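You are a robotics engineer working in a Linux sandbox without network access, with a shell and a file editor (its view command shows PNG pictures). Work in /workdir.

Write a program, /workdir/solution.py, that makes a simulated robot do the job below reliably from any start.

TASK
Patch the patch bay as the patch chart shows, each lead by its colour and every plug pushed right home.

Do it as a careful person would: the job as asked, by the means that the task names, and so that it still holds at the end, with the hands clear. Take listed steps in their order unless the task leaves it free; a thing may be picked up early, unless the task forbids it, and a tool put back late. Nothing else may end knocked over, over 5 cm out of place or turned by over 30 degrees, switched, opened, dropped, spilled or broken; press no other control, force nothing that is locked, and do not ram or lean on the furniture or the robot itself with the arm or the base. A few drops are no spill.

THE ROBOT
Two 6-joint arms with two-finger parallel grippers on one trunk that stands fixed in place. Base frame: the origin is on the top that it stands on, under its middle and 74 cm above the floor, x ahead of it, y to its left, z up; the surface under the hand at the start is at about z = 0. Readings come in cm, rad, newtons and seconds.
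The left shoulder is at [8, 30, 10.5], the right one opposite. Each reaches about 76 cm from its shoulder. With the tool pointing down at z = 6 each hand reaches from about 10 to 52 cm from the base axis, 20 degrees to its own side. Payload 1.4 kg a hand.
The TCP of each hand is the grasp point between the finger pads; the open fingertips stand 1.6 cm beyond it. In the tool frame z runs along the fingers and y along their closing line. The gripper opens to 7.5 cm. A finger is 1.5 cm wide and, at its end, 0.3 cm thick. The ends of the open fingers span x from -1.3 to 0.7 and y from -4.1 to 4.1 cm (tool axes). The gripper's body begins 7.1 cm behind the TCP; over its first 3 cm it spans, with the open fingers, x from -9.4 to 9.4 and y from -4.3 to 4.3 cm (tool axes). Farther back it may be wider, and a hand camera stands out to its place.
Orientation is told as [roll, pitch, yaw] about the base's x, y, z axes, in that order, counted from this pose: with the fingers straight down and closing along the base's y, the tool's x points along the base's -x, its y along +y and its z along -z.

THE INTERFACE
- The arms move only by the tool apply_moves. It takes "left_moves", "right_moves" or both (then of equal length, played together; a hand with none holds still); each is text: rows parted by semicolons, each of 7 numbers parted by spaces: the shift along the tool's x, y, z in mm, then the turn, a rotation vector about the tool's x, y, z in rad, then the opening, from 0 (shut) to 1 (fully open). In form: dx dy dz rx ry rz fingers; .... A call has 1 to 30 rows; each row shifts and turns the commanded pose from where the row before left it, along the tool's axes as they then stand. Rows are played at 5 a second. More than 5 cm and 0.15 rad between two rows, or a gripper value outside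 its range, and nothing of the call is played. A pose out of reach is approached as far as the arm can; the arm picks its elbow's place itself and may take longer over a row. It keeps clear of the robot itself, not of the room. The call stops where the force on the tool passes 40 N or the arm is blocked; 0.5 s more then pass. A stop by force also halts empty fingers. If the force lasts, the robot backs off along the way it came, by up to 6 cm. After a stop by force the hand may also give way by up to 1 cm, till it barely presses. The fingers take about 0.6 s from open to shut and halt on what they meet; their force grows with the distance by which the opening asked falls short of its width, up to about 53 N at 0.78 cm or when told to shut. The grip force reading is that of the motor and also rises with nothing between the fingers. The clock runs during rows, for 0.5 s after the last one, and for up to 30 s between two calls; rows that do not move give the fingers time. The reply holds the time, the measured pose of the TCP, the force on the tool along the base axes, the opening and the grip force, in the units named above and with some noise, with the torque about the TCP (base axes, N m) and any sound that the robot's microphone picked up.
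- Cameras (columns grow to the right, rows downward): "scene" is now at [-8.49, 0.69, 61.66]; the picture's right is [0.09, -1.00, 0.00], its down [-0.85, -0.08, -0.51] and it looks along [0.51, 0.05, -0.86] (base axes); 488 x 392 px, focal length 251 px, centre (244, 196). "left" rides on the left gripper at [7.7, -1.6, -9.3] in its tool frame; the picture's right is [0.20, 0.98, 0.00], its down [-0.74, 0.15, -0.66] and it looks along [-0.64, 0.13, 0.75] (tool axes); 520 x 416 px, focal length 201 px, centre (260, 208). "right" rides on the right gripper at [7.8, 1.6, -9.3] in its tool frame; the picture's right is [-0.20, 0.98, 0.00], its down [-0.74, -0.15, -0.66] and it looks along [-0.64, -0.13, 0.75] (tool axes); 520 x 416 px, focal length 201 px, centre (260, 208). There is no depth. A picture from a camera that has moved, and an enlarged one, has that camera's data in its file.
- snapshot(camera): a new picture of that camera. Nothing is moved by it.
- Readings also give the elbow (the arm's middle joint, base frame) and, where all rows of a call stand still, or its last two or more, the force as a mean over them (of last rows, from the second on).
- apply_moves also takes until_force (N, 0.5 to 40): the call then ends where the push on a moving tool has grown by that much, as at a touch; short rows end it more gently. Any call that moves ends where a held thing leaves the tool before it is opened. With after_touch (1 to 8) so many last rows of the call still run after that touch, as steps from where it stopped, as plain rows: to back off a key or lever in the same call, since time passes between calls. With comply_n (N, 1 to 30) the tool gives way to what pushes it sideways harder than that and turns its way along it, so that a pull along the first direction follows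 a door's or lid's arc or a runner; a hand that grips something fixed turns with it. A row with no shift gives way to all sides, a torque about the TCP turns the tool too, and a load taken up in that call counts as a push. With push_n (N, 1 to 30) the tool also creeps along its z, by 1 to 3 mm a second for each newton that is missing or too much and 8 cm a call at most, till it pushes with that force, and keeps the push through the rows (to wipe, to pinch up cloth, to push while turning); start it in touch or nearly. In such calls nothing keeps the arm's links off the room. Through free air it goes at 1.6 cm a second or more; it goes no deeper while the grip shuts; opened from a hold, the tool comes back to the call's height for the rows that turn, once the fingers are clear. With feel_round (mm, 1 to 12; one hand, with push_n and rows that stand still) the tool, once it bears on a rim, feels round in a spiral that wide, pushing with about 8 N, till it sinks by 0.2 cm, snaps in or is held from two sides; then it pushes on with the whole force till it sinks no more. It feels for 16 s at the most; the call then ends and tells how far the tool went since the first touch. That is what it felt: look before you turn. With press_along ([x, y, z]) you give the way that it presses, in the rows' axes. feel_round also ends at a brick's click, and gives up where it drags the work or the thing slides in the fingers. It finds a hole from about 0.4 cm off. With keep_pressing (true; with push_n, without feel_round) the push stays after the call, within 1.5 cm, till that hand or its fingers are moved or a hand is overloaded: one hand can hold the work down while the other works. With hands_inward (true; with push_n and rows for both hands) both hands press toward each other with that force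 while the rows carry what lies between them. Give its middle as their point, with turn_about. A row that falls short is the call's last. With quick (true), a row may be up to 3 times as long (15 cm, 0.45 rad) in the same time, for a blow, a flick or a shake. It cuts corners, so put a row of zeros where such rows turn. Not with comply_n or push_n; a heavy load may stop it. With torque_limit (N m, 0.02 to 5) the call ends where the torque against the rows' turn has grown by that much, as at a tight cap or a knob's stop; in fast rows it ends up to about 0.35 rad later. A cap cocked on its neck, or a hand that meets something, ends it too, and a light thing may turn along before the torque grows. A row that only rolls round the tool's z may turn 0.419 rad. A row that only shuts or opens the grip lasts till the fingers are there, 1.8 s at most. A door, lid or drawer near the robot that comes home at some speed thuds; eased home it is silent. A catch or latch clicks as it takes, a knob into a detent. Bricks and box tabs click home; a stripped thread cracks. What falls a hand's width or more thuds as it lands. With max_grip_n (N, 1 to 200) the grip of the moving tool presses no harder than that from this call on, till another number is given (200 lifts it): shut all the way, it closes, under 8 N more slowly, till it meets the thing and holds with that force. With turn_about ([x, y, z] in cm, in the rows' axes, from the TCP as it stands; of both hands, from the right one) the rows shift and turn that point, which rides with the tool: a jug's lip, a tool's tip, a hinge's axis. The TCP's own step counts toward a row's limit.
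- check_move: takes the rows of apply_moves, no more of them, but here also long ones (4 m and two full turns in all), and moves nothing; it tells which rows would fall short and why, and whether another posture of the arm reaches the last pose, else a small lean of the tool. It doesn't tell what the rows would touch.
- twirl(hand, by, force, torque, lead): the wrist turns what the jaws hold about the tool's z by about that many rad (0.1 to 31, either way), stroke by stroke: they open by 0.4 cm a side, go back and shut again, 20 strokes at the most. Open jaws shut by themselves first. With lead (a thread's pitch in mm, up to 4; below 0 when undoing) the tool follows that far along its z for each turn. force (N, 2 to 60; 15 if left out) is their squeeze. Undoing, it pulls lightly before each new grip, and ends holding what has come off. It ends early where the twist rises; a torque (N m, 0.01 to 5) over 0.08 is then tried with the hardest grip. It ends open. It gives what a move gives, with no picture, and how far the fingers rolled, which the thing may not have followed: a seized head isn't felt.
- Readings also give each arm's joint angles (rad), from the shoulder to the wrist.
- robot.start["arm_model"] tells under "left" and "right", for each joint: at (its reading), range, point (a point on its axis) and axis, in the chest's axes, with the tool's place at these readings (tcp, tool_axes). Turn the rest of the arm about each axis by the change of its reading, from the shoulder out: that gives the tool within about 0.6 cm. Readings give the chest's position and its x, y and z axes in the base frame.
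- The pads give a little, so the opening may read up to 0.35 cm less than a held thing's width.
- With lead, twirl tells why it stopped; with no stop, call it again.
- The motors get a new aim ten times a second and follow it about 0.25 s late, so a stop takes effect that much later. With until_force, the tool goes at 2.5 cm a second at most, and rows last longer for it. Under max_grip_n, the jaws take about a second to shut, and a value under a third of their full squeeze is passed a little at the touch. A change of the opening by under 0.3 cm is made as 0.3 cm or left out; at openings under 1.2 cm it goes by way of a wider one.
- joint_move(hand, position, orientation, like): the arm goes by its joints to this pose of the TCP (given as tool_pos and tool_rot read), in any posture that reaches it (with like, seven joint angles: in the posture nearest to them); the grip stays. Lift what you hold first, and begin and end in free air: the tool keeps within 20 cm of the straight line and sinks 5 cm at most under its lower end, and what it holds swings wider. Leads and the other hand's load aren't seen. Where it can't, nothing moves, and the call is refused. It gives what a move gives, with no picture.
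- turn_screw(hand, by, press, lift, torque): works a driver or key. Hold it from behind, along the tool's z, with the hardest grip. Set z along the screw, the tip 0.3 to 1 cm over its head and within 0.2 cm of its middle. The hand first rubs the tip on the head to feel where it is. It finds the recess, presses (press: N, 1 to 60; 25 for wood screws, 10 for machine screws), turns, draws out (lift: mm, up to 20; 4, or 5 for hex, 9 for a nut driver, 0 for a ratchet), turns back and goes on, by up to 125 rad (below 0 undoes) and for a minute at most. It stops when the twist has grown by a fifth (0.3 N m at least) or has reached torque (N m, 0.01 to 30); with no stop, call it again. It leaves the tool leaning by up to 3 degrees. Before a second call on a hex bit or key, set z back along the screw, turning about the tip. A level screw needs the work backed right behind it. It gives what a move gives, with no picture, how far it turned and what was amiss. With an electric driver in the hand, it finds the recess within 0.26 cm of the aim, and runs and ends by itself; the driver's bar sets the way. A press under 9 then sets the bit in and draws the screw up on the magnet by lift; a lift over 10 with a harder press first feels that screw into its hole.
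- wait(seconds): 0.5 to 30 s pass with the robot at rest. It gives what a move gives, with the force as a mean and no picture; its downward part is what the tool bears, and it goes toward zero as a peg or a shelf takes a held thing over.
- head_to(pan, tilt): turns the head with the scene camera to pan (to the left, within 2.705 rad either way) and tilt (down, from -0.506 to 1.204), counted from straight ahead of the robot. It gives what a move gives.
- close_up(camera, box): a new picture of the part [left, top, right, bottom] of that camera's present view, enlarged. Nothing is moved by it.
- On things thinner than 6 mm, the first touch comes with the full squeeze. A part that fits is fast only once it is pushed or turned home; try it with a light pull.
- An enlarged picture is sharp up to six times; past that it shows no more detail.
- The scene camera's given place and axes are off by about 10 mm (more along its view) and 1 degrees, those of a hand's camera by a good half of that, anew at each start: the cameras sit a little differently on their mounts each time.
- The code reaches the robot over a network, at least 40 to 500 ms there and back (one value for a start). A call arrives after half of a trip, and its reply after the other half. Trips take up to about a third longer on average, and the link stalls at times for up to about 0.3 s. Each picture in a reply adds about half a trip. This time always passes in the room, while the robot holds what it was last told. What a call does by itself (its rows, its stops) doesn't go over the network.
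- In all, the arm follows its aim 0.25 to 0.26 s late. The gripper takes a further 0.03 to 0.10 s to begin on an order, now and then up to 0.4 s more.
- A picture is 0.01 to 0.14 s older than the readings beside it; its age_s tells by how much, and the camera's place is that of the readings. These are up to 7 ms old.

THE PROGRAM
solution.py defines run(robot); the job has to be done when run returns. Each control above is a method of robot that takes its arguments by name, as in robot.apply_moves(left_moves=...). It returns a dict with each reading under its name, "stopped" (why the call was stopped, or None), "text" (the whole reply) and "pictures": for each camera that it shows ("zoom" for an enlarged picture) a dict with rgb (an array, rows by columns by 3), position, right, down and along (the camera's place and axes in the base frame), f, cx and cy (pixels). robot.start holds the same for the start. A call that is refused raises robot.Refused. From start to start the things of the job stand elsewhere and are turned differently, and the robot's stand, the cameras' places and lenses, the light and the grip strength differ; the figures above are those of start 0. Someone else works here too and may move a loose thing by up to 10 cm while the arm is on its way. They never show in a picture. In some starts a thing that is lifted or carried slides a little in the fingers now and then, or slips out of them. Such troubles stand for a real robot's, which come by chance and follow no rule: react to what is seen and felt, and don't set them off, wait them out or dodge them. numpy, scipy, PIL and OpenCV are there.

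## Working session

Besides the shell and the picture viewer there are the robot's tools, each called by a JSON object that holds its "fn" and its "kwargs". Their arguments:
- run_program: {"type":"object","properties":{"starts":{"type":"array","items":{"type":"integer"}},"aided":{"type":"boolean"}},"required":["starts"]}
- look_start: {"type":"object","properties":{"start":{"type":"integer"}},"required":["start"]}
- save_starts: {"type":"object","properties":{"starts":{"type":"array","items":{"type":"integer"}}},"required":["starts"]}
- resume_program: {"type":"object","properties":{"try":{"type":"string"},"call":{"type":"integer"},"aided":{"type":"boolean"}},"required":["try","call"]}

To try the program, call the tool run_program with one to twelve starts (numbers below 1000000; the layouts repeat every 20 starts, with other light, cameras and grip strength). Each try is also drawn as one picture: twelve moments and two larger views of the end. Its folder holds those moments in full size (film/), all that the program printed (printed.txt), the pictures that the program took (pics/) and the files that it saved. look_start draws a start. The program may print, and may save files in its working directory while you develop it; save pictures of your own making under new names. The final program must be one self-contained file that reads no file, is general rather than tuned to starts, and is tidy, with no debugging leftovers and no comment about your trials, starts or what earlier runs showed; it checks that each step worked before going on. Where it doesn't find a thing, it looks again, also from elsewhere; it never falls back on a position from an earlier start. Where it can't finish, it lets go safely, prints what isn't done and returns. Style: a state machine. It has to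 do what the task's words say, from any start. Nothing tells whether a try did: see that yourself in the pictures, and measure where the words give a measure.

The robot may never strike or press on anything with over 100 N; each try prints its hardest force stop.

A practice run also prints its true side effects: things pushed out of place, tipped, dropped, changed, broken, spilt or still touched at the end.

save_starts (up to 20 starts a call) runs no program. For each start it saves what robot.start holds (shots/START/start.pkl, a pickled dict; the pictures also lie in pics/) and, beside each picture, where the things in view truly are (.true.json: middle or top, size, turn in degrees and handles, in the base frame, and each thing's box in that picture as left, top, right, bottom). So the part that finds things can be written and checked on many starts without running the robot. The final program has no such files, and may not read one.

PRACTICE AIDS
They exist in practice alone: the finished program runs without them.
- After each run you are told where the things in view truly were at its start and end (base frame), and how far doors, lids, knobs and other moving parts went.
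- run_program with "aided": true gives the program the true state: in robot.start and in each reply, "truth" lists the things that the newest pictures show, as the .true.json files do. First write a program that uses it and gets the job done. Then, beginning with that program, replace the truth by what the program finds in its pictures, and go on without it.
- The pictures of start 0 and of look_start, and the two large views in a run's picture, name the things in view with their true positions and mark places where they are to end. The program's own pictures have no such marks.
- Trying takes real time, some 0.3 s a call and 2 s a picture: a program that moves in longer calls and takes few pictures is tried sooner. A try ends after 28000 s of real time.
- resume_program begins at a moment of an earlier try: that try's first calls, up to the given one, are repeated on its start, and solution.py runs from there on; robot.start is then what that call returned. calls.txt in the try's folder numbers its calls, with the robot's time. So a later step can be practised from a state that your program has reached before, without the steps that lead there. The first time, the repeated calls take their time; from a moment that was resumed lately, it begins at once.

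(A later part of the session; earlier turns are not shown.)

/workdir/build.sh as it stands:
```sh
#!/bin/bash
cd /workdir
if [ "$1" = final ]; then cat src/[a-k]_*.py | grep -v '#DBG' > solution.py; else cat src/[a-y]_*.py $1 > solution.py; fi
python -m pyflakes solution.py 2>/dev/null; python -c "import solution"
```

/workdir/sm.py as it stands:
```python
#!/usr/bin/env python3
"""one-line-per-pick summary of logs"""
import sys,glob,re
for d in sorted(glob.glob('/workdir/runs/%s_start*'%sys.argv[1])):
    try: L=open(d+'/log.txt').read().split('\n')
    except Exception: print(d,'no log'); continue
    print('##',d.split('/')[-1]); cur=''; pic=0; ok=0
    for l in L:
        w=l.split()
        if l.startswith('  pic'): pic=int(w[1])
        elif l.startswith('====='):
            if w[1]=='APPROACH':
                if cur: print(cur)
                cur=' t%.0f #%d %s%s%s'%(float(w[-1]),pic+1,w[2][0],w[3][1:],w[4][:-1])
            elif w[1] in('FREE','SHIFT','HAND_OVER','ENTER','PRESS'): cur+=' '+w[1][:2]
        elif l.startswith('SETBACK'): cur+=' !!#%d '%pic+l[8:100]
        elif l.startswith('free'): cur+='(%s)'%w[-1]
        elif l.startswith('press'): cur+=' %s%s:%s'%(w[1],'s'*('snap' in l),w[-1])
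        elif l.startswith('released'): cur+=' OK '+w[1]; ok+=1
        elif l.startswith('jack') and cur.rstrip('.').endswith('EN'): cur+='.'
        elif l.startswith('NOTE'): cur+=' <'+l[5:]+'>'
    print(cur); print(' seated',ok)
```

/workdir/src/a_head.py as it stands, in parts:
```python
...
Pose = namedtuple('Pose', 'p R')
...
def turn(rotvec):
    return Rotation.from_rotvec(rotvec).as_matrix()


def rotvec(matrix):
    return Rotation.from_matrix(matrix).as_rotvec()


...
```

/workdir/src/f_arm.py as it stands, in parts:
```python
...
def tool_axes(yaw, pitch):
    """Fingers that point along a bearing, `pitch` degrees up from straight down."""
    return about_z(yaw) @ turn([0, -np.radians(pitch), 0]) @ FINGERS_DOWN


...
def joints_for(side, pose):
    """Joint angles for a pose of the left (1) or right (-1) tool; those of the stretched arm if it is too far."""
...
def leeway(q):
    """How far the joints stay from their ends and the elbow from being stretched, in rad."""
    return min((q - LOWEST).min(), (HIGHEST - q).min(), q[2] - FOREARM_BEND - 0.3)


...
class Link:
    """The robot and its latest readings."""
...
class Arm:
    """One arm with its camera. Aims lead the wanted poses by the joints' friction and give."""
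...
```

{"fn": "run_program", "kwargs": {"starts": [0,1,2,3]}}

```text
start 0: the program ran to its end; ended at 315 s after 191 calls; force stops 0; side effects: none; picture: runs/029_start0/film.png
truly, at the start (base frame, cm): red lead middle [45.4, 23.0, 0.3]; red plug middle [35.0, 24.9, 0.7], turned -80.0 degrees; red plug middle [35.7, 20.6, 0.7], turned -80.0 degrees; blue lead middle [33.9, 16.0, 0.3]; blue plug middle [24.6, 23.0, 0.7], turned -116.0 degrees; blue plug middle [22.7, 19.1, 0.7], turned -116.0 degrees; yellow lead middle [27.5, -20.2, 0.3]; yellow plug middle [16.5, -16.4, 0.7], turned -98.0 degrees; yellow plug middle [15.9, -20.7, 0.7], turned -98.0 degrees; green lead middle [40.2, -30.8, 0.3]; green plug middle [29.1, -27.3, 0.7], turned -97.0 degrees; green plug middle [28.6, -31.6, 0.7], turned -97.0 degrees; white lead middle [43.0, 34.5, 0.3]; white plug middle [33.2, 40.7, 0.7], turned -111.0 degrees; white plug middle [31.6, 36.6, 0.7], turned -111.0 degrees; tailpiece middle [43.1, -39.0, 0.7], turned -90.0 degrees
truly, at the end (base frame, cm): red lead middle [45.4, 23.0, 0.3]; red plug middle [35.0, 24.9, 0.7], turned -80.0 degrees; red plug middle [35.6, 20.6, 0.7], turned -80.0 degrees; blue lead middle [24.4, 19.6, 0.5]; blue plug middle [19.1, 31.9, 0.7], turned -151.0 degrees; blue plug middle [12.0, 18.6, 1.0], turned -101.0 degrees; yellow lead middle [27.5, -20.2, 0.3]; yellow plug middle [16.5, -16.4, 0.7], turned -98.0 degrees; yellow plug middle [15.9, -20.7, 0.7], turned -98.0 degrees; green lead middle [40.2, -30.8, 0.3]; green plug middle [29.1, -27.3, 0.7], turned -97.0 degrees; green plug middle [28.6, -31.6, 0.7], turned -97.0 degrees; white lead middle [43.0, 34.5, 0.3]; white plug middle [33.2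, 40.7, 0.7], turned -111.0 degrees; white plug middle [31.6, 36.6, 0.7], turned -111.0 degrees; guitar bridge middle [30.5, -39.0, 0.7], turned -90.0 degrees

start 1: the program ran to its end; ended at 570 s after 341 calls; force stops 0; side effects: none; picture: runs/029_start1/film.png
truly, at the start (base frame, cm): red lead middle [49.3, 16.9, 0.3]; red plug middle [38.4, 20.9, 0.7], turned -99.0 degrees; red plug middle [37.7, 16.5, 0.7], turned -99.0 degrees; blue lead middle [35.7, 20.7, 0.3]; blue plug middle [24.4, 23.4, 0.7], turned -92.0 degrees; blue plug middle [24.3, 19.0, 0.7], turned -92.0 degrees; yellow lead middle [44.9, -23.4, 0.3]; yellow plug middle [34.0, -21.5, 0.7], turned -69.0 degrees; yellow plug middle [35.5, -25.6, 0.7], turned -69.0 degrees; green lead middle [39.1, -36.0, 0.3]; green plug middle [28.8, -30.7, 0.7], turned -106.0 degrees; green plug middle [27.6, -34.9, 0.7], turned -106.0 degrees; white lead middle [51.6, 33.1, 0.3]; white plug middle [40.1, 34.3, 0.7], turned -85.0 degrees; white plug middle [40.5, 29.9, 0.7], turned -85.0 degrees; tailpiece middle [43.1, -44.0, 0.7], turned -90.0 degrees
truly, at the end (base frame, cm): red lead middle [22.5, -5.2, 9.2]; red plug middle [25.4, -8.6, 6.8], turned -174.0 degrees; red plug middle [24.1, 0.7, 7.5], turned 134.0 degrees; blue lead middle [16.9, -1.4, 5.2]; blue plug middle [20.3, -2.5, 7.2], turned 161.0 degrees; blue plug middle [24.4, 6.1, 0.7], turned -92.0 degrees; yellow lead middle [33.3, -29.3, 1.0]; yellow plug middle [28.2, -20.9, 0.7], turned -109.0 degrees; yellow plug middle [21.4, -27.9, 0.7], turned -78.0 degrees; green lead middle [39.1, -36.0, 0.3]; green plug middle [28.8, -30.8, 0.7], turned -106.0 degrees; green plug middle [27.6, -34.9, 0.7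], turned -106.0 degrees; white lead middle [51.6, 33.1, 0.3]; white plug middle [40.1, 34.3, 0.7], turned -85.0 degrees; white plug middle [40.5, 29.9, 0.7], turned -85.0 degrees; guitar bridge middle [30.5, -44.0, 0.7], turned -90.0 degrees

start 2: the program ran to its end; ended at 350 s after 204 calls; force stops 2, the hardest at 40 N; side effects: pb red a is still touched; picture: runs/029_start2/film.png
truly, at the start (base frame, cm): red lead middle [38.8, 14.8, 0.3]; red plug middle [29.6, 21.9, 0.7], turned -117.0 degrees; red plug middle [27.6, 18.0, 0.7], turned -117.0 degrees; blue lead middle [53.9, 33.0, 0.3]; blue plug middle [42.4, 34.5, 0.7], turned -86.0 degrees; blue plug middle [42.6, 30.1, 0.7], turned -86.0 degrees; yellow lead middle [28.2, -6.4, 0.3]; yellow plug middle [16.6, -5.3, 0.7], turned -84.0 degrees; yellow plug middle [17.0, -9.7, 0.7], turned -84.0 degrees; green lead middle [52.4, -30.7, 0.3]; green plug middle [42.0, -25.6, 0.7], turned -105.0 degrees; green plug middle [40.8, -29.8, 0.7], turned -105.0 degrees; white lead middle [54.1, 39.7, 0.3]; white plug middle [43.2, 43.6, 0.7], turned -99.0 degrees; white plug middle [42.5, 39.2, 0.7], turned -99.0 degrees; tailpiece middle [43.1, -39.0, 0.7], turned -90.0 degrees
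truly, at the end (base frame, cm): red lead middle [22.6, 26.5, 1.2]; red plug middle [12.0, 25.8, 0.7], turned -42.0 degrees; red plug middle [19.7, 32.2, 0.7], turned -160.0 degrees; blue lead middle [53.9, 33.0, 0.3]; blue plug middle [42.4, 34.5, 0.7], turned -86.0 degrees; blue plug middle [42.6, 30.1, 0.7], turned -86.0 degrees; yellow lead middle [17.5, -16.3, 0.6]; yellow plug middle [3.8, -18.7, 0.7], turned -100.0 degrees; yellow plug middle [11.7, -18.2, 1.1], turned -76.0 degrees; green lead middle [52.4, -30.7, 0.3]; green plug middle [42.0, -25.6, 0.7], turned -105.0 degrees; green plug middle [40.8, -29.8, 0.7], turned -105.0 degrees; white lead middle [54.1, 39.7, 0.3]; white plug middle [43.2, 43.6, 0.7], turned -99.0 degrees; white plug middle [42.5, 39.2, 0.7], turned -99.0 degrees; guitar bridge middle [30.5, -39.0, 0.7], turned -90.0 degrees

start 3: the program ran to its end; ended at 265 s after 160 calls; force stops 0; side effects: none; picture: runs/029_start3/film.png
truly, at the start (base frame, cm): red lead middle [27.8, 14.2, 0.9]; red plug middle [21.3, 13.4, 0.7], turned -118.0 degrees; red plug middle [19.3, 9.6, 0.7], turned -118.0 degrees; blue lead middle [50.2, 29.6, 0.3]; blue plug middle [39.8, 34.8, 0.7], turned -106.0 degrees; blue plug middle [38.6, 30.6, 0.7], turned -106.0 degrees; yellow lead middle [29.4, -9.8, 0.3]; yellow plug middle [18.1, -12.6, 0.7], turned -65.0 degrees; yellow plug middle [20.0, -16.6, 0.7], turned -65.0 degrees; green lead middle [35.8, -32.5, 0.3]; green plug middle [25.3, -27.7, 0.7], turned -104.0 degrees; green plug middle [24.2, -31.9, 0.7], turned -104.0 degrees; white lead middle [33.8, 22.9, 0.3]; white plug middle [25.3, 30.8, 0.7], turned -122.0 degrees; white plug middle [23.0, 27.1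, 0.7], turned -122.0 degrees; tailpiece middle [43.1, -39.0, 0.7], turned -90.0 degrees
truly, at the end (base frame, cm): red lead middle [30.3, 3.8, 7.2]; red plug middle [29.3, -1.2, 0.7], turned -160.0 degrees; red plug middle [33.6, 1.1, 6.4], turned 157.0 degrees; blue lead middle [50.2, 29.6, 0.3]; blue plug middle [39.8, 34.8, 0.7], turned -106.0 degrees; blue plug middle [38.6, 30.6, 0.7], turned -106.0 degrees; yellow lead middle [22.1, -10.3, 0.4]; yellow plug middle [10.6, -9.5, 0.7], turned -79.0 degrees; yellow plug middle [12.0, -17.6, 0.7], turned -73.0 degrees; green lead middle [35.8, -32.5, 0.3]; green plug middle [25.3, -27.7, 0.7], turned -104.0 degrees; green plug middle [24.2, -31.9, 0.7], turned -104.0 degrees; white lead middle [33.8, 22.9, 0.3]; white plug middle [25.3, 30.8, 0.7], turned -122.0 degrees; white plug middle [23.0, 27.1, 0.7], turned -122.0 degrees; guitar bridge middle [30.5, -39.0, 0.7], turned -90.0 degrees
```

```bash
cd /workdir && python sm.py 029
```

```text
## 029_start0
 t12 #6 b10 FR(4.35) SH
 t47 #11 b10 FR !!#12 FREE the left arm didn't get there: out of reach
 t82 #16 b10 FR !!#17 FREE the left arm didn't get there: out of reach
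 t118 #21 b10 FR !!#22 FREE the left arm didn't get there: out of reach
 t153 #26 b10 FR !!#27 FREE the left arm didn't get there: out of reach
 t188 #31 b10 FR !!#32 FREE the left arm didn't get there: out of reach
 t223 #36 b10 FR !!#37 FREE the left arm didn't get there: out of reach
 t258 #41 b10 FR !!#42 FREE the left arm didn't get there: out of reach
 t293 #46 w13 !!#47 PICK the white plug isn't under the hand
 seated 0
## 029_start1
 t14 #6 y14 FR(0.20) SH
 t51 #11 w13 !!#12 PICK the white plug isn't under the hand
 t73 #16 w13 !!#17 PICK the white plug isn't under the hand
 t95 #21 w13 !!#22 PICK the white plug isn't under the hand
 t117 #26 b10 HA !!#31 HAND_OVER the right hand hasn't got the blue plug: its fingers are 2.25 cm apart
 t182 #35 r12 HA EN... PR 14:2.07 18s:3.15 OK 3.15
 t254 #52 r00 HA !!#60 AIM the hand's camera doesn't find the panel
 t326 #64 r00 HA EN... PR 14:2.17 !!#77 PRESS the hand's camera doesn't find the panel
 t416 #81 w13 !!#82 PICK the white plug isn't under the hand
 t441 #86 b10 HA EN............... PR 14:2.09 18:2.84 22:3.31 !!#115 RELEASE the hand's camera doesn't find the panel
 seated 1
## 029_start2
 t12 #6 r12 FR(1.46) SH
 t48 #11 y14 FR(2.13) SH
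 t80 #16 r12 FR(0.78) SH
 t112 #21 y14 FR !!#22 FREE the right arm didn't get there: out of reach
 t150 #26 y14 FR !!#27 FREE the right arm didn't get there: out of reach
 t186 #31 y14 FR !!#32 FREE the right arm didn't get there: out of reach
 t220 #36 y14 FR !!#37 FREE the right arm didn't get there: out of reach
 t256 #41 y14 FR !!#42 FREE the right arm didn't get there: out of reach
 t292 #46 y14 FR !!#47 FREE the right arm didn't get there: out of reach
 t327 #51 y14 !!#52 PICK the right arm didn't get there: stopped in row 7 (right hand): the force on the tool pa
 seated 0
## 029_start3
 t13 #6 r12 FR(0.07) SH
 t52 #11 y14 FR(0.38) SH
 t86 #16 w13 !!#17 PICK the white plug isn't under the hand
 t108 #21 w13 !!#22 PICK the white plug isn't under the hand
 t131 #26 w13 !!#27 PICK the white plug isn't under the hand
 t153 #31 r12 HA EN... PR 14:2.19 18s:3.04 OK 3.07
 t226 #50 y14 !!#50 PICK the right arm didn't get there: out of reach !!#50 RECOVER the right arm didn't get there: out of reach !!#50 RECOVER the right arm didn't get there: out of reach !!#50 RECOVER the right arm didn't get there: out of reach !!#50 RECOVER the right arm didn't get there: out of reach
 seated 1
```

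```bash
cd /workdir && sed -n 1,75p runs/029_start0/log.txt | cut -c1-330
```

```text
===== SET_UP None None 0.00
  mv 3.3 l [25.72 30.05 32.08] lag [ 0.15  0.14 -0.06] F [0 2 2] gap 7.50
  mv 4.3 l [25.72 30.05 32.08] lag [ 0.09  0.12 -0.15] F [0 1 2] gap 7.50
  mv 6.0 l [25.77 30.08 32.03] lag [ 0.04  0.09 -0.1 ] F [0 0 2] gap 2.52
  pic 1 fingers
mount left [-0.25 -0.09 -0.07] [-0.44  0.79  0.29 -0.65  0.91  0.41 -0.65 -0.6 ]
  mv 9.4 r [ 25.85 -30.13  32.04] lag [ 0.02 -0.02 -0.02] F [ 0 -1  1] gap 7.50
  mv 10.5 r [ 25.85 -30.13  32.04] lag [ 0.02 -0.02 -0.02] F [1 0 2] gap 7.50
  mv 12.1 r [ 25.84 -30.16  32.06] lag [ 0.03  0.01 -0.04] F [ 0 -2 -1] gap 2.53
  pic 2 fingers
mount right [-0.14 -0.33  0.23] [-0.13  1.63  0.1  -1.44  1.48  0.57 -1.27 -0.5 ]
scene bay [36.53  0.27  7.92] -1.30 11.40
edges ((48.00 -0.00) (-90.00 0.00))
===== SURVEY None None 12.10
scene bay [35.31  0.33  5.8 ] -1.30 23.60
  pic 3 bay
  pic 4 survey
  pic 5 survey
loose ((red (37.70 21.00 0.70) -173 0.92) (red (37.00 25.40 0.70) -173 0.91) (blue (26.50 22.70 0.70) 158 0.88) (blue (24.50 18.90 0.70) 150 0.86) (yellow (17.60 -20.50 0.70) 172 0.89) (yellow (18.20 -16.10 0.70) 172 0.87) (green (30.70 -27.10 0.70) 172 0.90) (green (30.10 -31.50 0.70) 172 0.89) (white (35.10 40.60 0.70) 165 0.8
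catches {'blue': array([32.72, 14.18,  0.  ])}
===== APPROACH blue (1 0) 12.10
grasp False -3.00 left [24.23 19.08  1.6 ] [ 0.  0. -1.] 2.80 bias [0. 0. 0.]
  mv 27.0 l [27.35 17.42  8.51] lag [-0.14 -0.3   0.03] F [-4  3 -2] gap 3.52
  pic 6 hover
hover (((-1.00 -0.80 -0.00) 158 0.96) ((0.70 3.30 -0.00) 158 0.96))
===== PICK blue (1 0) 27.00
grasp False -2.80 left [24.21 19.05  1.6 ] [ 0.  0. -1.] 2.80 bias [-0.98 -0.8  -0.  ]
  mv 29.5 l [23.35 18.32  4.24] lag [-0.29 -0.24 -0.12] F [ 4 -1  2] gap 3.52
sight (0.91) (0.78 [ 0.46  0.08 -0.39] [-0.9   0.36  0.26])
  pic 7 lying
lying 0.26 tip [19.84 19.86  1.5 ] slope -0.26 rest 0.70
grasp False -2.80 left [24.21 19.05  1.6 ] [ 0.  0. -1.] 2.80 bias [-0.22 -0.77  0.  ]
  mv 31.9 l [23.93 18.27  2.21] lag [-0.18  0.16 -1.38] F [ 0 -2 12] gap 2.81
  mv 33.2 l [23.74 18.05  2.14] lag [ 0.01  0.38 -1.31] F [ 0  0 11] gap 1.24
  mv 34.4 l [24.25 17.74  4.86] lag [-0.34  0.21  0.46] F [ 0 -2 -2] gap 1.24
===== FREE blue (1 0) 34.40
  mv 36.9 l [18.83 19.2   5.08] lag [-4.05  2.5  -0.27] F [10 -2 -4] gap 1.24
free [32.72 14.18  0.  ] [24.25 17.74  4.86] [15.12 21.48  4.86] 4.35
  mv 38.2 l [19.4  18.98  5.16] lag [-0.57  0.22 -0.08] F [ 3  0 -2] gap 1.24
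===== SHIFT blue (1 0) 38.20
  mv 39.8 l [20.86 18.56  4.42] lag [ 0.87 -0.6  -0.06] F [-6  3 -2] gap 1.24
  mv 41.2 l [21.22 18.36  2.19] lag [ 0.26 -0.14 -0.78] F [ 0 -2  7] gap 1.24
  mv 42.5 l [21.34 18.31  2.12] lag [-0.36  0.22 -0.37] F [-1  0  6] gap 2.83
  mv 43.8 l [21.91 18.03  5.91] lag [-0.43  0.19  0.67] F [-1  1 -3] gap 2.85
===== SURVEY blue (1 0) 43.80
  mv 46.8 l [25.53 30.31 32.16] lag [ 0.25 -0.05  0.61] F [ 1  0 -2] gap 2.85
scene bay [33.91  0.76  5.82] 5.80 23.70
  pic 8 bay
  pic 9 survey
  pic 10 survey
loose ((red (37.00 25.40 0.70) -173 0.91) (red (37.80 21.20 0.70) -173 0.86) (blue (25.80 23.40 0.70) 165 0.94) (blue (20.10 19.00 0.70) 172 0.93) (yellow (18.20 -16.10 0.70) 172 0.89) (yellow (17.60 -20.50 0.70) 172 0.89) (green (30.70 -27.10 0.70) 172 0.90) (green (30.10 -31.50 0.70) 172 0.89) (white (35.10 40.60 0.70) 165 0.8
catches {'blue': array([32.72, 14.18,  0.  ])}
===== APPROACH blue (1 0) 46.80
grasp False -3.00 left [25.5  23.45  1.6 ] [ 0.  0. -1.] 2.80 bias [0. 0. 0.]
  mv 58.6 l [28.83 22.81  8.57] lag [ 0.11 -0.29 -0.02] F [-3  2 -2] gap 3.55
  pic 11 hover
hover (((-0.90 -0.50 -0.00) 165 0.90) ((-6.30 -5.10 -0.00) -15 0.69))
===== PICK blue (1 0) 58.60
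grasp False -3.00 left [25.5  23.45  1.6 ] [ 0.  0. -1.] 2.80 bias [-0.85 -0.49 -0.  ]
  mv 61.3 l [24.85 23.05  4.16] lag [-0.34 -0.32 -0.05] F [3 0 1] gap 3.55
sight (0.87) (0.75 [ 0.6  -0.09 -0.49] [-0.95  0.18  0.26])
  pic 12 lying
lying 0.41 tip [21.21 23.79  1.38] slope -0.25 rest 0.70
grasp False -3.00 left [25.5  23.45  1.6 ] [ 0.  0. -1.] 2.80 bias [ 0.02 -0.7   0.  ]
  mv 63.8 l [25.57 22.83  1.55] lag [-0.33  0.01 -0.71] F [ 1 -2  7] gap 2.83
  mv 65.0 l [25.55 22.64  1.51] lag [-0.31  0.2  -0.67] F [ 1 -2  6] gap 1.27
  mv 66.3 l [25.65 22.63  4.34] lag [ 0.1  -0.06  0.35] F [-1  0 -2] gap 1.27
===== FREE blue (1 0) 66.30
  mv 67.9 l [22.79 25.68  4.56] lag [-4.3   2.87 -0.28] F [ 4 -4  1] gap 1.27 left hand out of reach, approached as far as the arm can: row 5 (row 5: the arm would meet the robot's body; short by 0.5 cm and 0.035 rad)
SETBACK FREE the left arm didn't get there: out of reach
===== RECOVER blue (1 0) 67.90
  mv 68.8 r [ 25.87 -30.12  32.05] lag [0. 0. 0.] F [-1 -1 -1] gap 2.53
  mv 69.6 l [22.79 25.68  4.56] lag [0. 0. 0.] F [ 4 -3  0] gap 1.27
  mv 71.1 l [23.14 25.55  8.74] lag [-0.27  0.1   0.77] F [ 3 -1 -5] gap 1.27
  mv 72.3 l [23.48 27.34  4.13] lag [ 2.19 -0.82 -0.22] F [0 0 3] gap 1.27
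```

```bash
cd /workdir && rm -f v/a.png; cat mt.py | head -20; python mt.py v/a.png 3 0.9 runs/029_start0/m004* runs/029_start0/m009* runs/029_start0/m046* runs/029_start0/m047* runs/029_start1/m012* runs/029_start3/m017*
```

```text
#!/usr/bin/env python3
"""mt.py out cols scale files... : montage"""
import sys, cv2, numpy as np, os
out, cols, sc = sys.argv[1], int(sys.argv[2]), float(sys.argv[3])
ims=[]
for f in sys.argv[4:]:
    im=cv2.imread(f)
    im=cv2.resize(im,None,fx=sc,fy=sc,interpolation=cv2.INTER_AREA if sc<1 else cv2.INTER_CUBIC)
    cv2.putText(im,os.path.basename(f)[:-4],(3,14),0,0.45,(0,255,255),1)
    ims.append(im)
H=max(i.shape[0] for i in ims); W=max(i.shape[1] for i in ims)
rows=(len(ims)+cols-1)//cols
M=np.zeros((rows*H,cols*W,3),np.uint8)
for k,i in enumerate(ims):
    M[(k//cols)*H:(k//cols)*H+i.shape[0],(k%cols)*W:(k%cols)*W+i.shape[1]]=i
cv2.imwrite(out,M)
```

View /workdir/v/a.png

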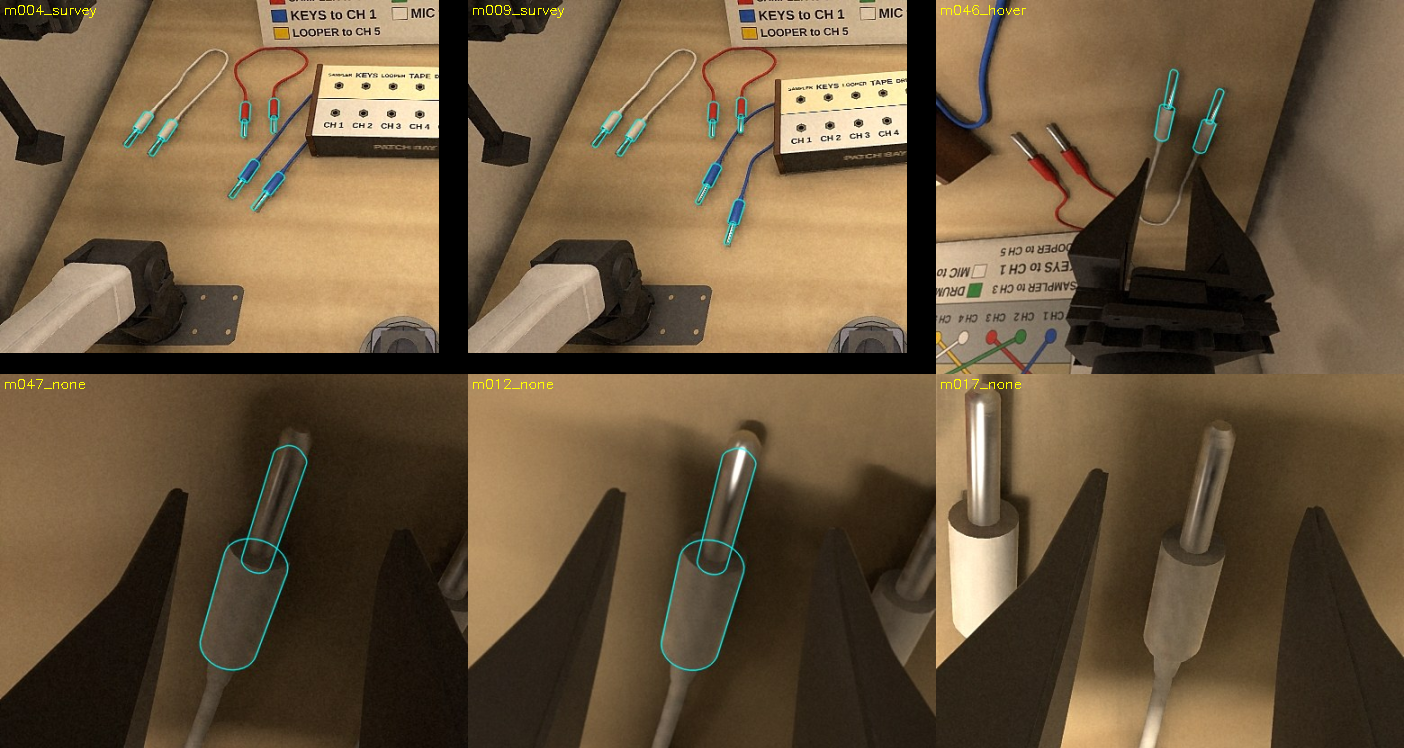

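```bash
cd /workdir && for s in 0 1 2 3; do echo S$s; grep 'scene bay' runs/029_start$s/log.txt | cut -c11- | tr '\n' '|'; echo; done; grep -n 'out of reach,\|stopped in' runs/029_start*/log.txt | cut -c1-260 | awk 'NR%2==1' | head -14
```

```text
S0
[36.53  0.27  7.92] -1.30 11.40|[35.31  0.33  5.8 ] -1.30 23.60|[33.91  0.76  5.82] 5.80 23.70|[33.9   0.77  5.8 ] 5.80 23.70|[32.03  1.09  5.78] 15.30 23.70|[32.03  1.09  5.78] 15.30 23.70|[32.03  1.09  5.78] 15.30 23.70|[32.03  1.09  5.78] 15.30 23.70|[32.03  1.09  5.78] 15.30 23.70|[32.03  1.09  5.78] 15.30 23.70|
S1
[38.73 -4.55  5.41] -6.80 11.40|[37.92 -4.22  5.79] -6.80 23.60|[37.92 -4.22  5.79] -6.80 23.60|[37.92 -4.22  5.8 ] -6.80 23.60|[37.92 -4.22  5.79] -6.80 23.60|[37.92 -4.22  5.79] -6.80 23.60|[37.93 -4.22  5.79] -6.80 22.60|[37.91 -4.21  5.81] -6.80 19.40|[37.92 -4.22  5.79] -6.80 20.30|[38.07 -1.97  5.8 ] -3.80 0.00|[29.06 -8.62  6.16] 39.50 18.40|[29.05 -8.62  6.17] 39.60 18.40|
S2
[34.21 -1.17  6.58] 9.30 11.30|[34.03 -1.15  5.8 ] 9.30 23.80|[34.03 -1.14  5.8 ] 9.30 23.80|[34.02 -1.15  5.79] 9.30 23.90|[33.84 -1.11  5.78] 10.30 23.80|[33.84 -1.11  5.79] 10.30 23.80|[33.84 -1.11  5.79] 10.30 23.80|[33.84 -1.11  5.79] 10.30 23.80|[33.84 -1.11  5.78] 10.30 23.80|[33.84 -1.11  5.79] 10.30 23.80|[33.84 -1.11  5.79] 10.30 23.80|
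S3
[38.26 -0.3   6.06] 11.80 11.40|[37.03 -0.52  5.8 ] 11.80 23.80|[37.03 -0.52  5.81] 11.80 23.80|[36.9  -0.49  5.79] 11.30 23.80|[36.91 -0.5   5.79] 11.20 23.80|[36.91 -0.5   5.79] 11.20 23.80|[36.9  -0.5   5.79] 11.20 23.80|[36.9  -0.49  5.79] 11.20 21.60|
runs/029_start0/log.txt:69:  mv 67.9 l [22.79 25.68  4.56] lag [-4.3   2.87 -0.28] F [ 4 -4  1] gap 1.27 left hand out of reach, approached as far as the arm can: row 5 (row 5: the arm would meet the robot's body; short by 0.5 cm and 0.035 rad)
runs/029_start0/log.txt:141:  mv 138.6 l [ 9.89 17.67  4.52] lag [-2.9   0.64 -0.13] F [ 4 -1  1] gap 1.24 left hand out of reach, approached as far as the arm can: row 4 (row 4: the arm would meet the robot's body; short by 1.0 cm and 0.0 rad)
runs/029_start0/log.txt:213:  mv 208.5 l [ 9.77 17.71  4.5 ] lag [-2.94  0.43 -0.2 ] F [ 4 -1  1] gap 1.27 left hand out of reach, approached as far as the arm can: row 5 (row 5: the arm would meet the robot's body; short by 1.2 cm and 0.017 rad)
runs/029_start0/log.txt:285:  mv 279.3 l [10.44 17.56  4.86] lag [-1.96  1.27 -0.41] F [ 3 -4  2] gap 1.24 left hand out of reach, approached as far as the arm can: row 5 (row 5: the arm would meet the robot's body; short by 1.3 cm and 0.0 rad)
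runs/029_start2/log.txt:169:  mv 170.8 r [  8.01 -17.1    4.73] lag [-3.19 -2.45 -0.09] F [2 2 0] gap 1.26 right hand out of reach, approached as far as the arm can: row 7 (row 7: the arm would meet the robot's body; short by 0.6 cm and 0.0 rad)
runs/029_start2/log.txt:213:  mv 213.8 r [ 13.56 -18.5    1.91] lag [-0.38 -0.12  0.  ] F [-1 -1  0] gap 2.78 stops so far: 1, the hardest at 40 N stopped in row 1 (right hand): the force on the tool passed its limit at 40 N (the readings are from after the st
runs/029_start2/log.txt:276:  mv 276.9 r [ 10.59 -16.72   4.82] lag [-6.26 -2.71 -0.38] F [3 2 2] gap 1.27 right hand out of reach, approached as far as the arm can: row 5 (row 5: the arm would meet the robot's body; short by 1.0 cm and 0.017 rad) stops so far
runs/029_start2/log.txt:344:  mv 342.7 r [ 13.16 -17.99   1.85] lag [-0.28 -0.36 -0.92] F [0 0 0] gap 2.77 stops so far: 2, the hardest at 40 N stopped in row 7 (right hand): the force on the tool passed its limit at 40 N (the readings are from after the stop)
runs/029_start3/log.txt:257:  mv 239.7 r [ 10.38 -18.88   5.22] lag [-1.13 -0.57 -1.22] F [3 1 1] gap 3.46 right hand out of reach, approached as far as the arm can: row 3 (row 3: the arm would meet the robot's body; short by 1.6 cm and 0.0 rad)
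runs/029_start3/log.txt:269:  mv 248.2 r [  9.97 -19.02   5.7 ] lag [-0.99 -0.25  4.33] F [ 1 -2 -3] gap 2.46 right hand out of reach, approached as far as the arm can: row 1 (row 1: the arm would meet the robot's body; short by 1.8 cm and 0.017 rad)
runs/029_start3/log.txt:281:  mv 256.4 r [  9.77 -18.76   6.42] lag [-0.82 -0.43  3.74] F [ 1 -1 -4] gap 2.46 right hand out of reach, approached as far as the arm can: row 1 (row 1: the arm would meet the robot's body; short by 1.1 cm and 0.017 rad)
```

```bash
cd /workdir && rm -f v/a.png; python mt.py v/a.png 3 0.9 runs/029_start0/m044* runs/029_start2/m005* runs/029_start2/m020* runs/029_start2/m050* runs/029_start3/m004* runs/029_start3/m049*
```

```text
(no output)
```

View /workdir/v/a.png

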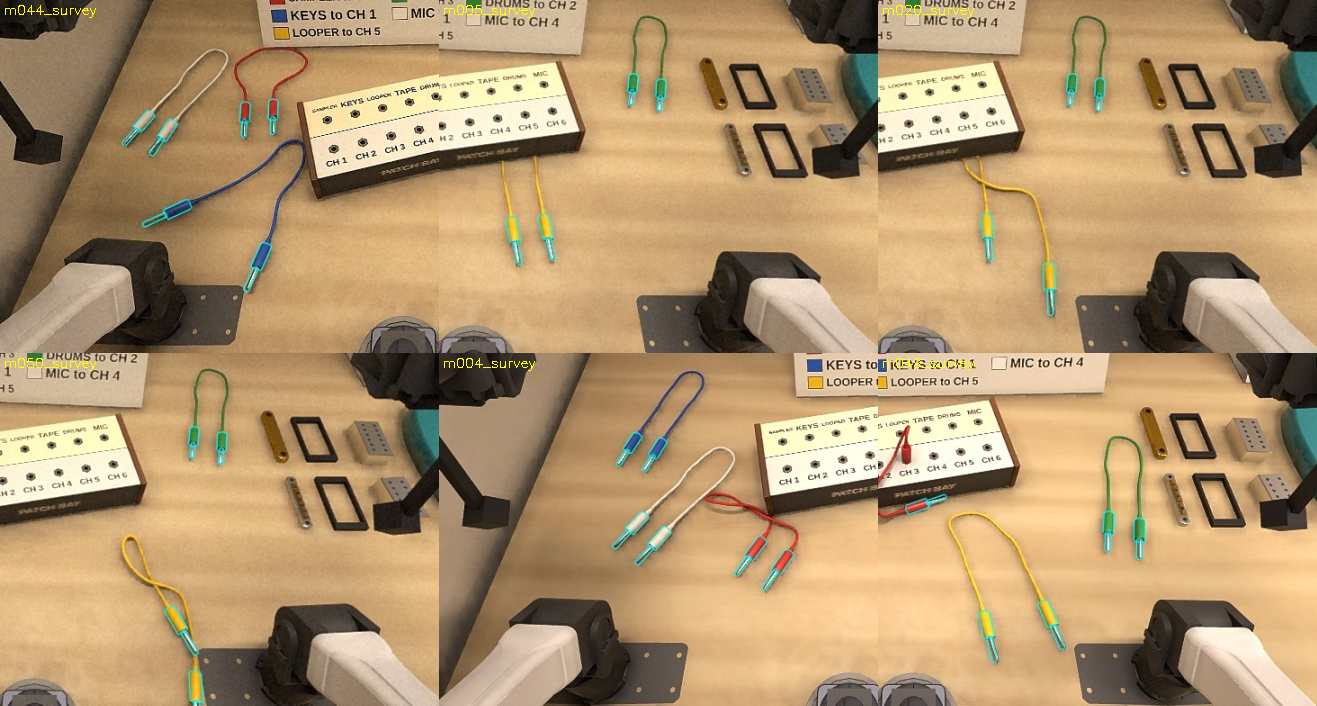

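```bash
cd /workdir && awk '/APPROACH red \(0 0\)/{f=1} f' runs/029_start1/log.txt | grep -v '^  pic\|^sight\|^offer\|^loose' | cut -c1-220 | sed -n 14,100p
```

```text
meeting [26.  6. 12.] 60
  mv 278.5 l [25.95  6.16 11.92] lag [-0.31 -0.24  0.23] F [4 0 1] gap 0.50
  mv 282.0 r [23.33 -0.57 15.67] lag [0.05 0.66 0.28] F [-2 -3 -2] gap 3.45
  mv 284.4 r [25.16  2.35 16.14] lag [ 0.02  0.56 -0.03] F [-1 -2 -1] gap 3.45
  mv 286.6 r [26.07  4.35 16.21] lag [ 0.64  0.44 -0.07] F [-4 -5 -3] gap 3.45
  mv 288.3 r [26.58  4.13 16.21] lag [0.82 0.27 0.02] F [-3 -3 -2] gap 3.45
  mv 290.2 r [26.69  4.11 16.26] lag [ 0.79  0.32 -0.06] F [-7 -7 -4] gap 3.45
  mv 291.6 r [26.91  4.12 16.31] lag [ 0.35  0.23 -0.2 ] F [-4 -4  0] gap 1.25
  mv 293.4 l [26.32  6.2  11.96] lag [-0.75 -0.17  0.03] F [1 0 0] gap 2.50
  mv 295.2 l [26.26 12.97 14.54] lag [-0.02 -0.01  0.15] F [-3 -2 -2] gap 2.50
  mv 299.2 l [25.81 30.18 32.3 ] lag [-0.03  0.01  0.47] F [ 0  0 -1] gap 2.50
follow 0.95 [ 0.11 -0.04  0.01] MOVED
held [ 0.06 -0.05  0.92] [27.57  0.78] tip [2.19 0.01 5.  ] 0.76
===== AIM red (0 0) 299.20
  mv 302.6 r [41.74  5.48 15.77] lag [-0.21 -0.49 -1.69] F [-8 -8 -6] gap 1.25
follow 1.00 [ 0.04  0.   -0.08] 
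held [ 0.11 -0.04  0.81] [27.5   0.27] tip [ 2.23 -0.01  4.89] 0.68
search 3 0.00 0.00 [0.43 1.36 0.3 ] [-4. -4.  0.]
search 13 0.00 0.00 [0.43 1.36 0.3 ] [-4. -4.  0.]
SETBACK AIM the hand's camera doesn't find the panel
===== RECOVER red (0 0) 302.60
  mv 306.5 l [25.73 30.18 32.4 ] lag [ 0.08  0.   -0.08] F [0 1 4] gap 2.50
  mv 307.5 r [41.96  5.74 16.34] lag [-0.18 -0.25 -0.54] F [-7 -7 -5] gap 1.25
  mv 313.0 r [24.13 -1.13  6.41] lag [-0.64 -0.86 -0.87] F [-1  0  2] gap 1.25
  mv 314.6 r [23.9  -1.61  3.62] lag [-0.64 -0.32 -0.66] F [0 2 2] gap 1.25
  mv 316.0 r [23.89 -1.59  3.54] lag [-0.38 -0.4  -0.43] F [0 1 1] gap 2.85
  mv 317.4 r [24.14 -1.15  7.51] lag [-0.22 -0.29  0.65] F [-1 -1 -3] gap 2.85
  mv 318.6 r [24.1  -1.15  7.57] lag [-0.18 -0.32  0.29] F [ 0  2 -1] gap 2.55
  mv 320.2 r [23.31 -0.56 11.6 ] lag [-0.5  -0.    0.47] F [ 1  0 -2] gap 2.55
  mv 326.4 r [ 25.83 -30.11  31.97] lag [0.04 0.19 0.05] F [ 0 -1  5] gap 2.55
===== SURVEY red (0 0) 326.40
scene bay [37.92 -4.22  5.79] -6.80 20.30
catches {}
===== APPROACH red (0 0) 326.40
grasp True -1.40 right [28.44 -6.48  1.59] [ 0.12  0.12 -0.98] 2.20 bias [0. 0. 0.]
  mv 339.1 r [24.96 -4.81  8.32] lag [-0.02  0.18 -0.  ] F [-1 -2 -1] gap 3.55
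hover (((-0.70 2.00 -0.00) -45 0.90) ((11.20 6.40 5.80) -120 0.78) ((10.00 4.30 5.80) -128 0.44))
===== PICK red (0 0) 339.10
grasp True -1.40 right [28.44 -6.48  1.59] [ 0.12  0.12 -0.98] 2.20 bias [-0.67  1.99 -0.  ]
  mv 341.4 r [27.32 -4.61  3.91] lag [ 0.06 -0.37 -0.53] F [0 1 2] gap 3.55
lying 0.48 tip [27.88 -4.93  1.38] slope -0.11 rest 0.70
grasp True -2.60 right [27.48 -4.27  1.6 ] [ 0.05 -0.07 -1.  ] 2.20 bias [0. 0. 0.]
  mv 344.6 r [27.52 -4.01  1.84] lag [-0.04 -0.57 -1.17] F [-1  3  8] gap 2.25
  mv 346.0 r [27.27 -4.26  1.85] lag [ 0.21 -0.32 -1.18] F [0 3 8] gap 0.50
  mv 347.4 r [27.25 -4.15  4.49] lag [0.01 0.13 0.7 ] F [ 0  0 -3] gap 0.50
===== HAND_OVER red (0 0) 347.40
meeting [28.  6. 12.] -72
  mv 351.3 r [27.85  5.91 11.87] lag [ 0.06 -0.06 -0.62] F [0 1 2] gap 0.50
  mv 354.9 l [26.88 13.12 15.56] lag [-0.27 -0.43 -0.18] F [0 1 1] gap 3.50
  mv 357.6 l [27.44  9.19 14.71] lag [ 0.28 -0.28  0.19] F [-2  2 -2] gap 3.50
  mv 359.7 l [28.29  7.42 14.6 ] lag [ 0.14 -0.82  0.41] F [-3  5 -3] gap 3.50
  mv 361.4 l [28.33  7.22 14.38] lag [ 0.27 -1.02  0.63] F [-2  7 -3] gap 3.50
  mv 363.1 l [28.3   7.11 14.25] lag [ 0.35 -1.11  0.5 ] F [-3  8 -2] gap 3.50
  mv 364.5 l [28.22  7.04 14.25] lag [ 0.2  -0.46  0.14] F [-3  5  0] gap 1.27
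  mv 365.9 r [28.1   5.58 11.49] lag [-0.28  0.16 -0.44] F [ 1 -1  1] gap 2.50
  mv 367.7 r [26.55 -1.15 13.41] lag [-0.15 -0.29 -0.45] F [2 3 0] gap 2.50
  mv 371.3 r [ 26.29 -29.92  31.82] lag [-0.16 -0.14  0.16] F [1 2 0] gap 2.50
follow 0.85 [0.   0.03 0.22] MOVED
held [-0.68  0.03  1.14] [28.06  0.51] tip [1.49 0.07 5.19] 0.95
===== AIM red (0 0) 371.30
  mv 374.5 l [40.83  4.37 15.57] lag [-0.21  1.49 -1.54] F [-4  4 -4] gap 1.27
follow 0.88 [ 0.07 -0.01 -0.09] 
held [-0.6   0.02  1.04] [28.35  0.62] tip [1.58 0.07 5.09] 0.81
search 3 12.60 8.30 [ 0.22  0.63 -0.05] [ 0.41 -1.06  0.48]
===== ENTER red (0 0) 374.50
  mv 377.8 l [40.92  5.81 13.66] lag [-0.13  1.05 -0.62] F [ 5 -4  2] gap 1.27
follow 0.83 [-0.22  0.04  0.3 ] 
jack 8.70 tip [ 0.19 -1.03  2.52] root [ 0.14 -0.96  5.52] skew [-0.62  1.   -0.  ]
  mv 381.1 l [40.75  6.66 11.78] lag [ 0.21  0.37 -0.41] F [1 0 1] gap 1.27
follow 0.86 [-0.1   0.01  0.12] 
jack 6.30 tip [-0.04 -0.05  0.64] root [-0.04 -0.05  3.64] skew [-0.67  1.12 -0.  ]
  mv 384.4 l [40.82  6.56 10.12] lag [-0.11  0.2  -0.84] F [-1  1  2] gap 1.27
follow 0.79 [-0.08  0.03  0.12] 
jack 6.00 tip [ 0.19 -0.14 -1.08] root [ 0.16 -0.13  1.92] skew [-0.78  0.81 -0.  ]
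===== PRESS red (0 0) 384.40
  mv 389.1 l [40.66  6.63  8.83] lag [-3.75  2.53 -4.72] F [ 2 -3 15] gap 1.25
follow 0.85 [-0.13  0.03  0.13] 
jack 3.60 tip [ 0.2  -0.16 -2.17] root [ 0.17 -0.17  0.83] skew [-1.2   0.14 -0.01]
press 14  2.17
  mv 393.3 l [40.52  6.72  7.66] lag [-4.93  3.33 -5.66] F [ 0 -1 16] gap 1.27 heard: snap
follow 0.81 [-0.16  0.02  0.13] 
search 3 3.40 3.40 [-0.32  0.23 -0.09] [ 0.73  0.98 -0.09]
search 13 3.40 3.40 [-0.32  0.23 -0.09] [ 0.73  0.98 -0.09]
SETBACK PRESS the hand's camera doesn't find the panel
===== RECOVER red (0 0) 393.30
  mv 398.4 r [ 26.29 -29.94  31.9 ] lag [ 0.    0.01 -0.01] F [ 0  1 -2] gap 2.50
  mv 400.4 l [40.82  6.6   8.01] lag [-0.3   0.12 -0.35] F [2 0 2] gap 1.27
```

```bash
cd /workdir && rm -f v/a.png; python mt.py v/a.png 4 0.7 runs/029_start1/m049* runs/029_start1/m059* runs/029_start1/m060* runs/029_start1/m061* runs/029_start1/m071* runs/029_start1/m075* runs/029_start1/m076* runs/029_start1/m077* runs/029_start1/m078* runs/029_start1/m031* runs/029_start1/m030* runs/029_start1/m115*
```

```text
(no output)
```

View /workdir/v/a.png

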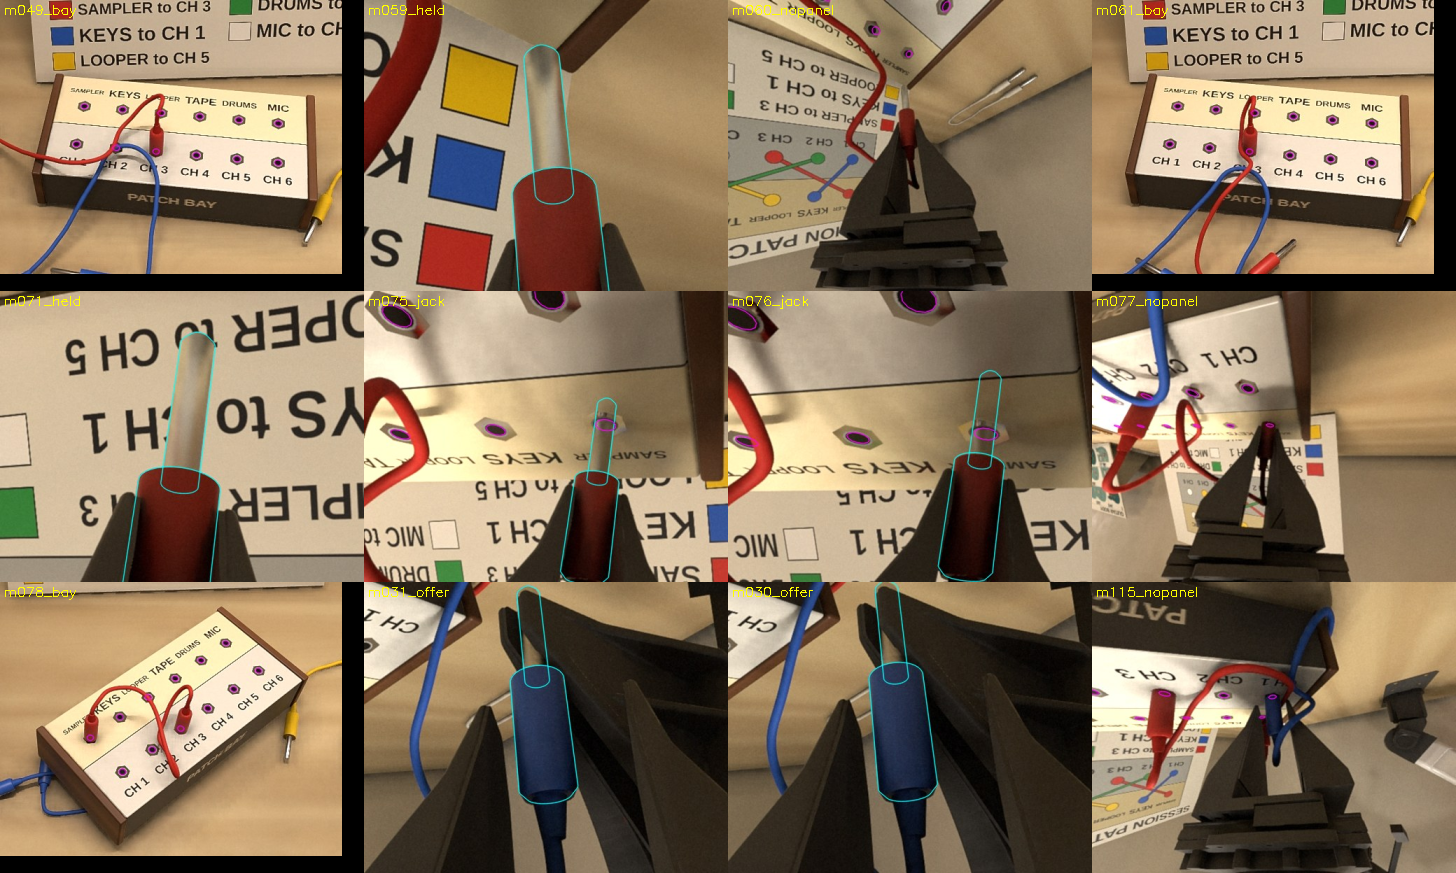

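```bash
cd /workdir && cat > p1.py <<'E'
import pickle
def run(robot):
    link=Link(robot); arm=Arm(link,'left'); out=[]
    rng=np.random.default_rng(0)
    start=arm.pose
    n=0
    while n<900:
        p=np.array([rng.uniform(4,28),rng.uniform(-8,46),rng.choice([1.6,5,rng.uniform(2,25)])])
        R=tool_axes(rng.uniform(-180,180),0)
        R=turn(np.r_[rng.normal(0,0.25,2),0])@R
        if n%4==0: R=tool_axes(rng.uniform(-110,60),rng.uniform(20,85)); p[2]=rng.uniform(10,30)
        pose=Pose(p,R)
        q=joints_for(1,pose)
        if leeway(q)<0.05: continue
        if np.hypot(p[0]-6,p[1]-30)>24 and p[0]>17: continue
        row=[*10*(p-start.p)@start.R,*rotvec(start.R.T@R),0.4]
        try: t=robot.check_move(left_moves=' '.join('%.5f'%x for x in row))['text']
        except robot.Refused as e: t='REF '+str(e)
        out.append((p,R,t)); n+=1
    pickle.dump(out,open('probe.pkl','wb'))
E
./build.sh p1.py
```

```text
(no output)
```

{"fn": "run_program", "kwargs": {"starts": [0], "aided": true}}

```text
start 0: the program ran to its end; ended at 121 s after 900 calls; force stops 0; side effects: none; picture: runs/030_start0/film.png
truly, at the start (base frame, cm): red lead middle [45.4, 23.0, 0.3]; red plug middle [35.0, 24.9, 0.7], turned -80.0 degrees; red plug middle [35.7, 20.6, 0.7], turned -80.0 degrees; blue lead middle [33.9, 16.0, 0.3]; blue plug middle [24.6, 23.0, 0.7], turned -116.0 degrees; blue plug middle [22.7, 19.1, 0.7], turned -116.0 degrees; yellow lead middle [27.5, -20.2, 0.3]; yellow plug middle [16.5, -16.4, 0.7], turned -98.0 degrees; yellow plug middle [15.9, -20.7, 0.7], turned -98.0 degrees; green lead middle [40.2, -30.8, 0.3]; green plug middle [29.1, -27.3, 0.7], turned -97.0 degrees; green plug middle [28.6, -31.6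, 0.7], turned -97.0 degrees; white lead middle [43.0, 34.5, 0.3]; white plug middle [33.2, 40.7, 0.7], turned -111.0 degrees; white plug middle [31.6, 36.6, 0.7], turned -111.0 degrees; tailpiece middle [43.1, -39.0, 0.7], turned -90.0 degrees
truly, at the end (base frame, cm): red lead middle [45.4, 23.0, 0.3]; red plug middle [35.0, 24.9, 0.7], turned -80.0 degrees; red plug middle [35.7, 20.6, 0.7], turned -80.0 degrees; blue lead middle [33.9, 16.0, 0.3]; blue plug middle [24.6, 23.0, 0.7], turned -116.0 degrees; blue plug middle [22.7, 19.1, 0.7], turned -116.0 degrees; yellow lead middle [27.5, -20.2, 0.3]; yellow plug middle [16.5, -16.4, 0.7], turned -98.0 degrees; yellow plug middle [15.9, -20.7, 0.7], turned -98.0 degrees; green lead middle [40.2, -30.8, 0.3]; green plug middle [29.1, -27.3, 0.7], turned -97.0 degrees; green plug middle [28.6, -31.6, 0.7], turned -97.0 degrees; white lead middle [43.0, 34.5, 0.3]; white plug middle [33.2, 40.7, 0.7], turned -111.0 degrees; white plug middle [31.6, 36.6, 0.7], turned -111.0 degrees; tailpiece middle [43.1, -39.0, 0.7], turned -90.0 degrees
```

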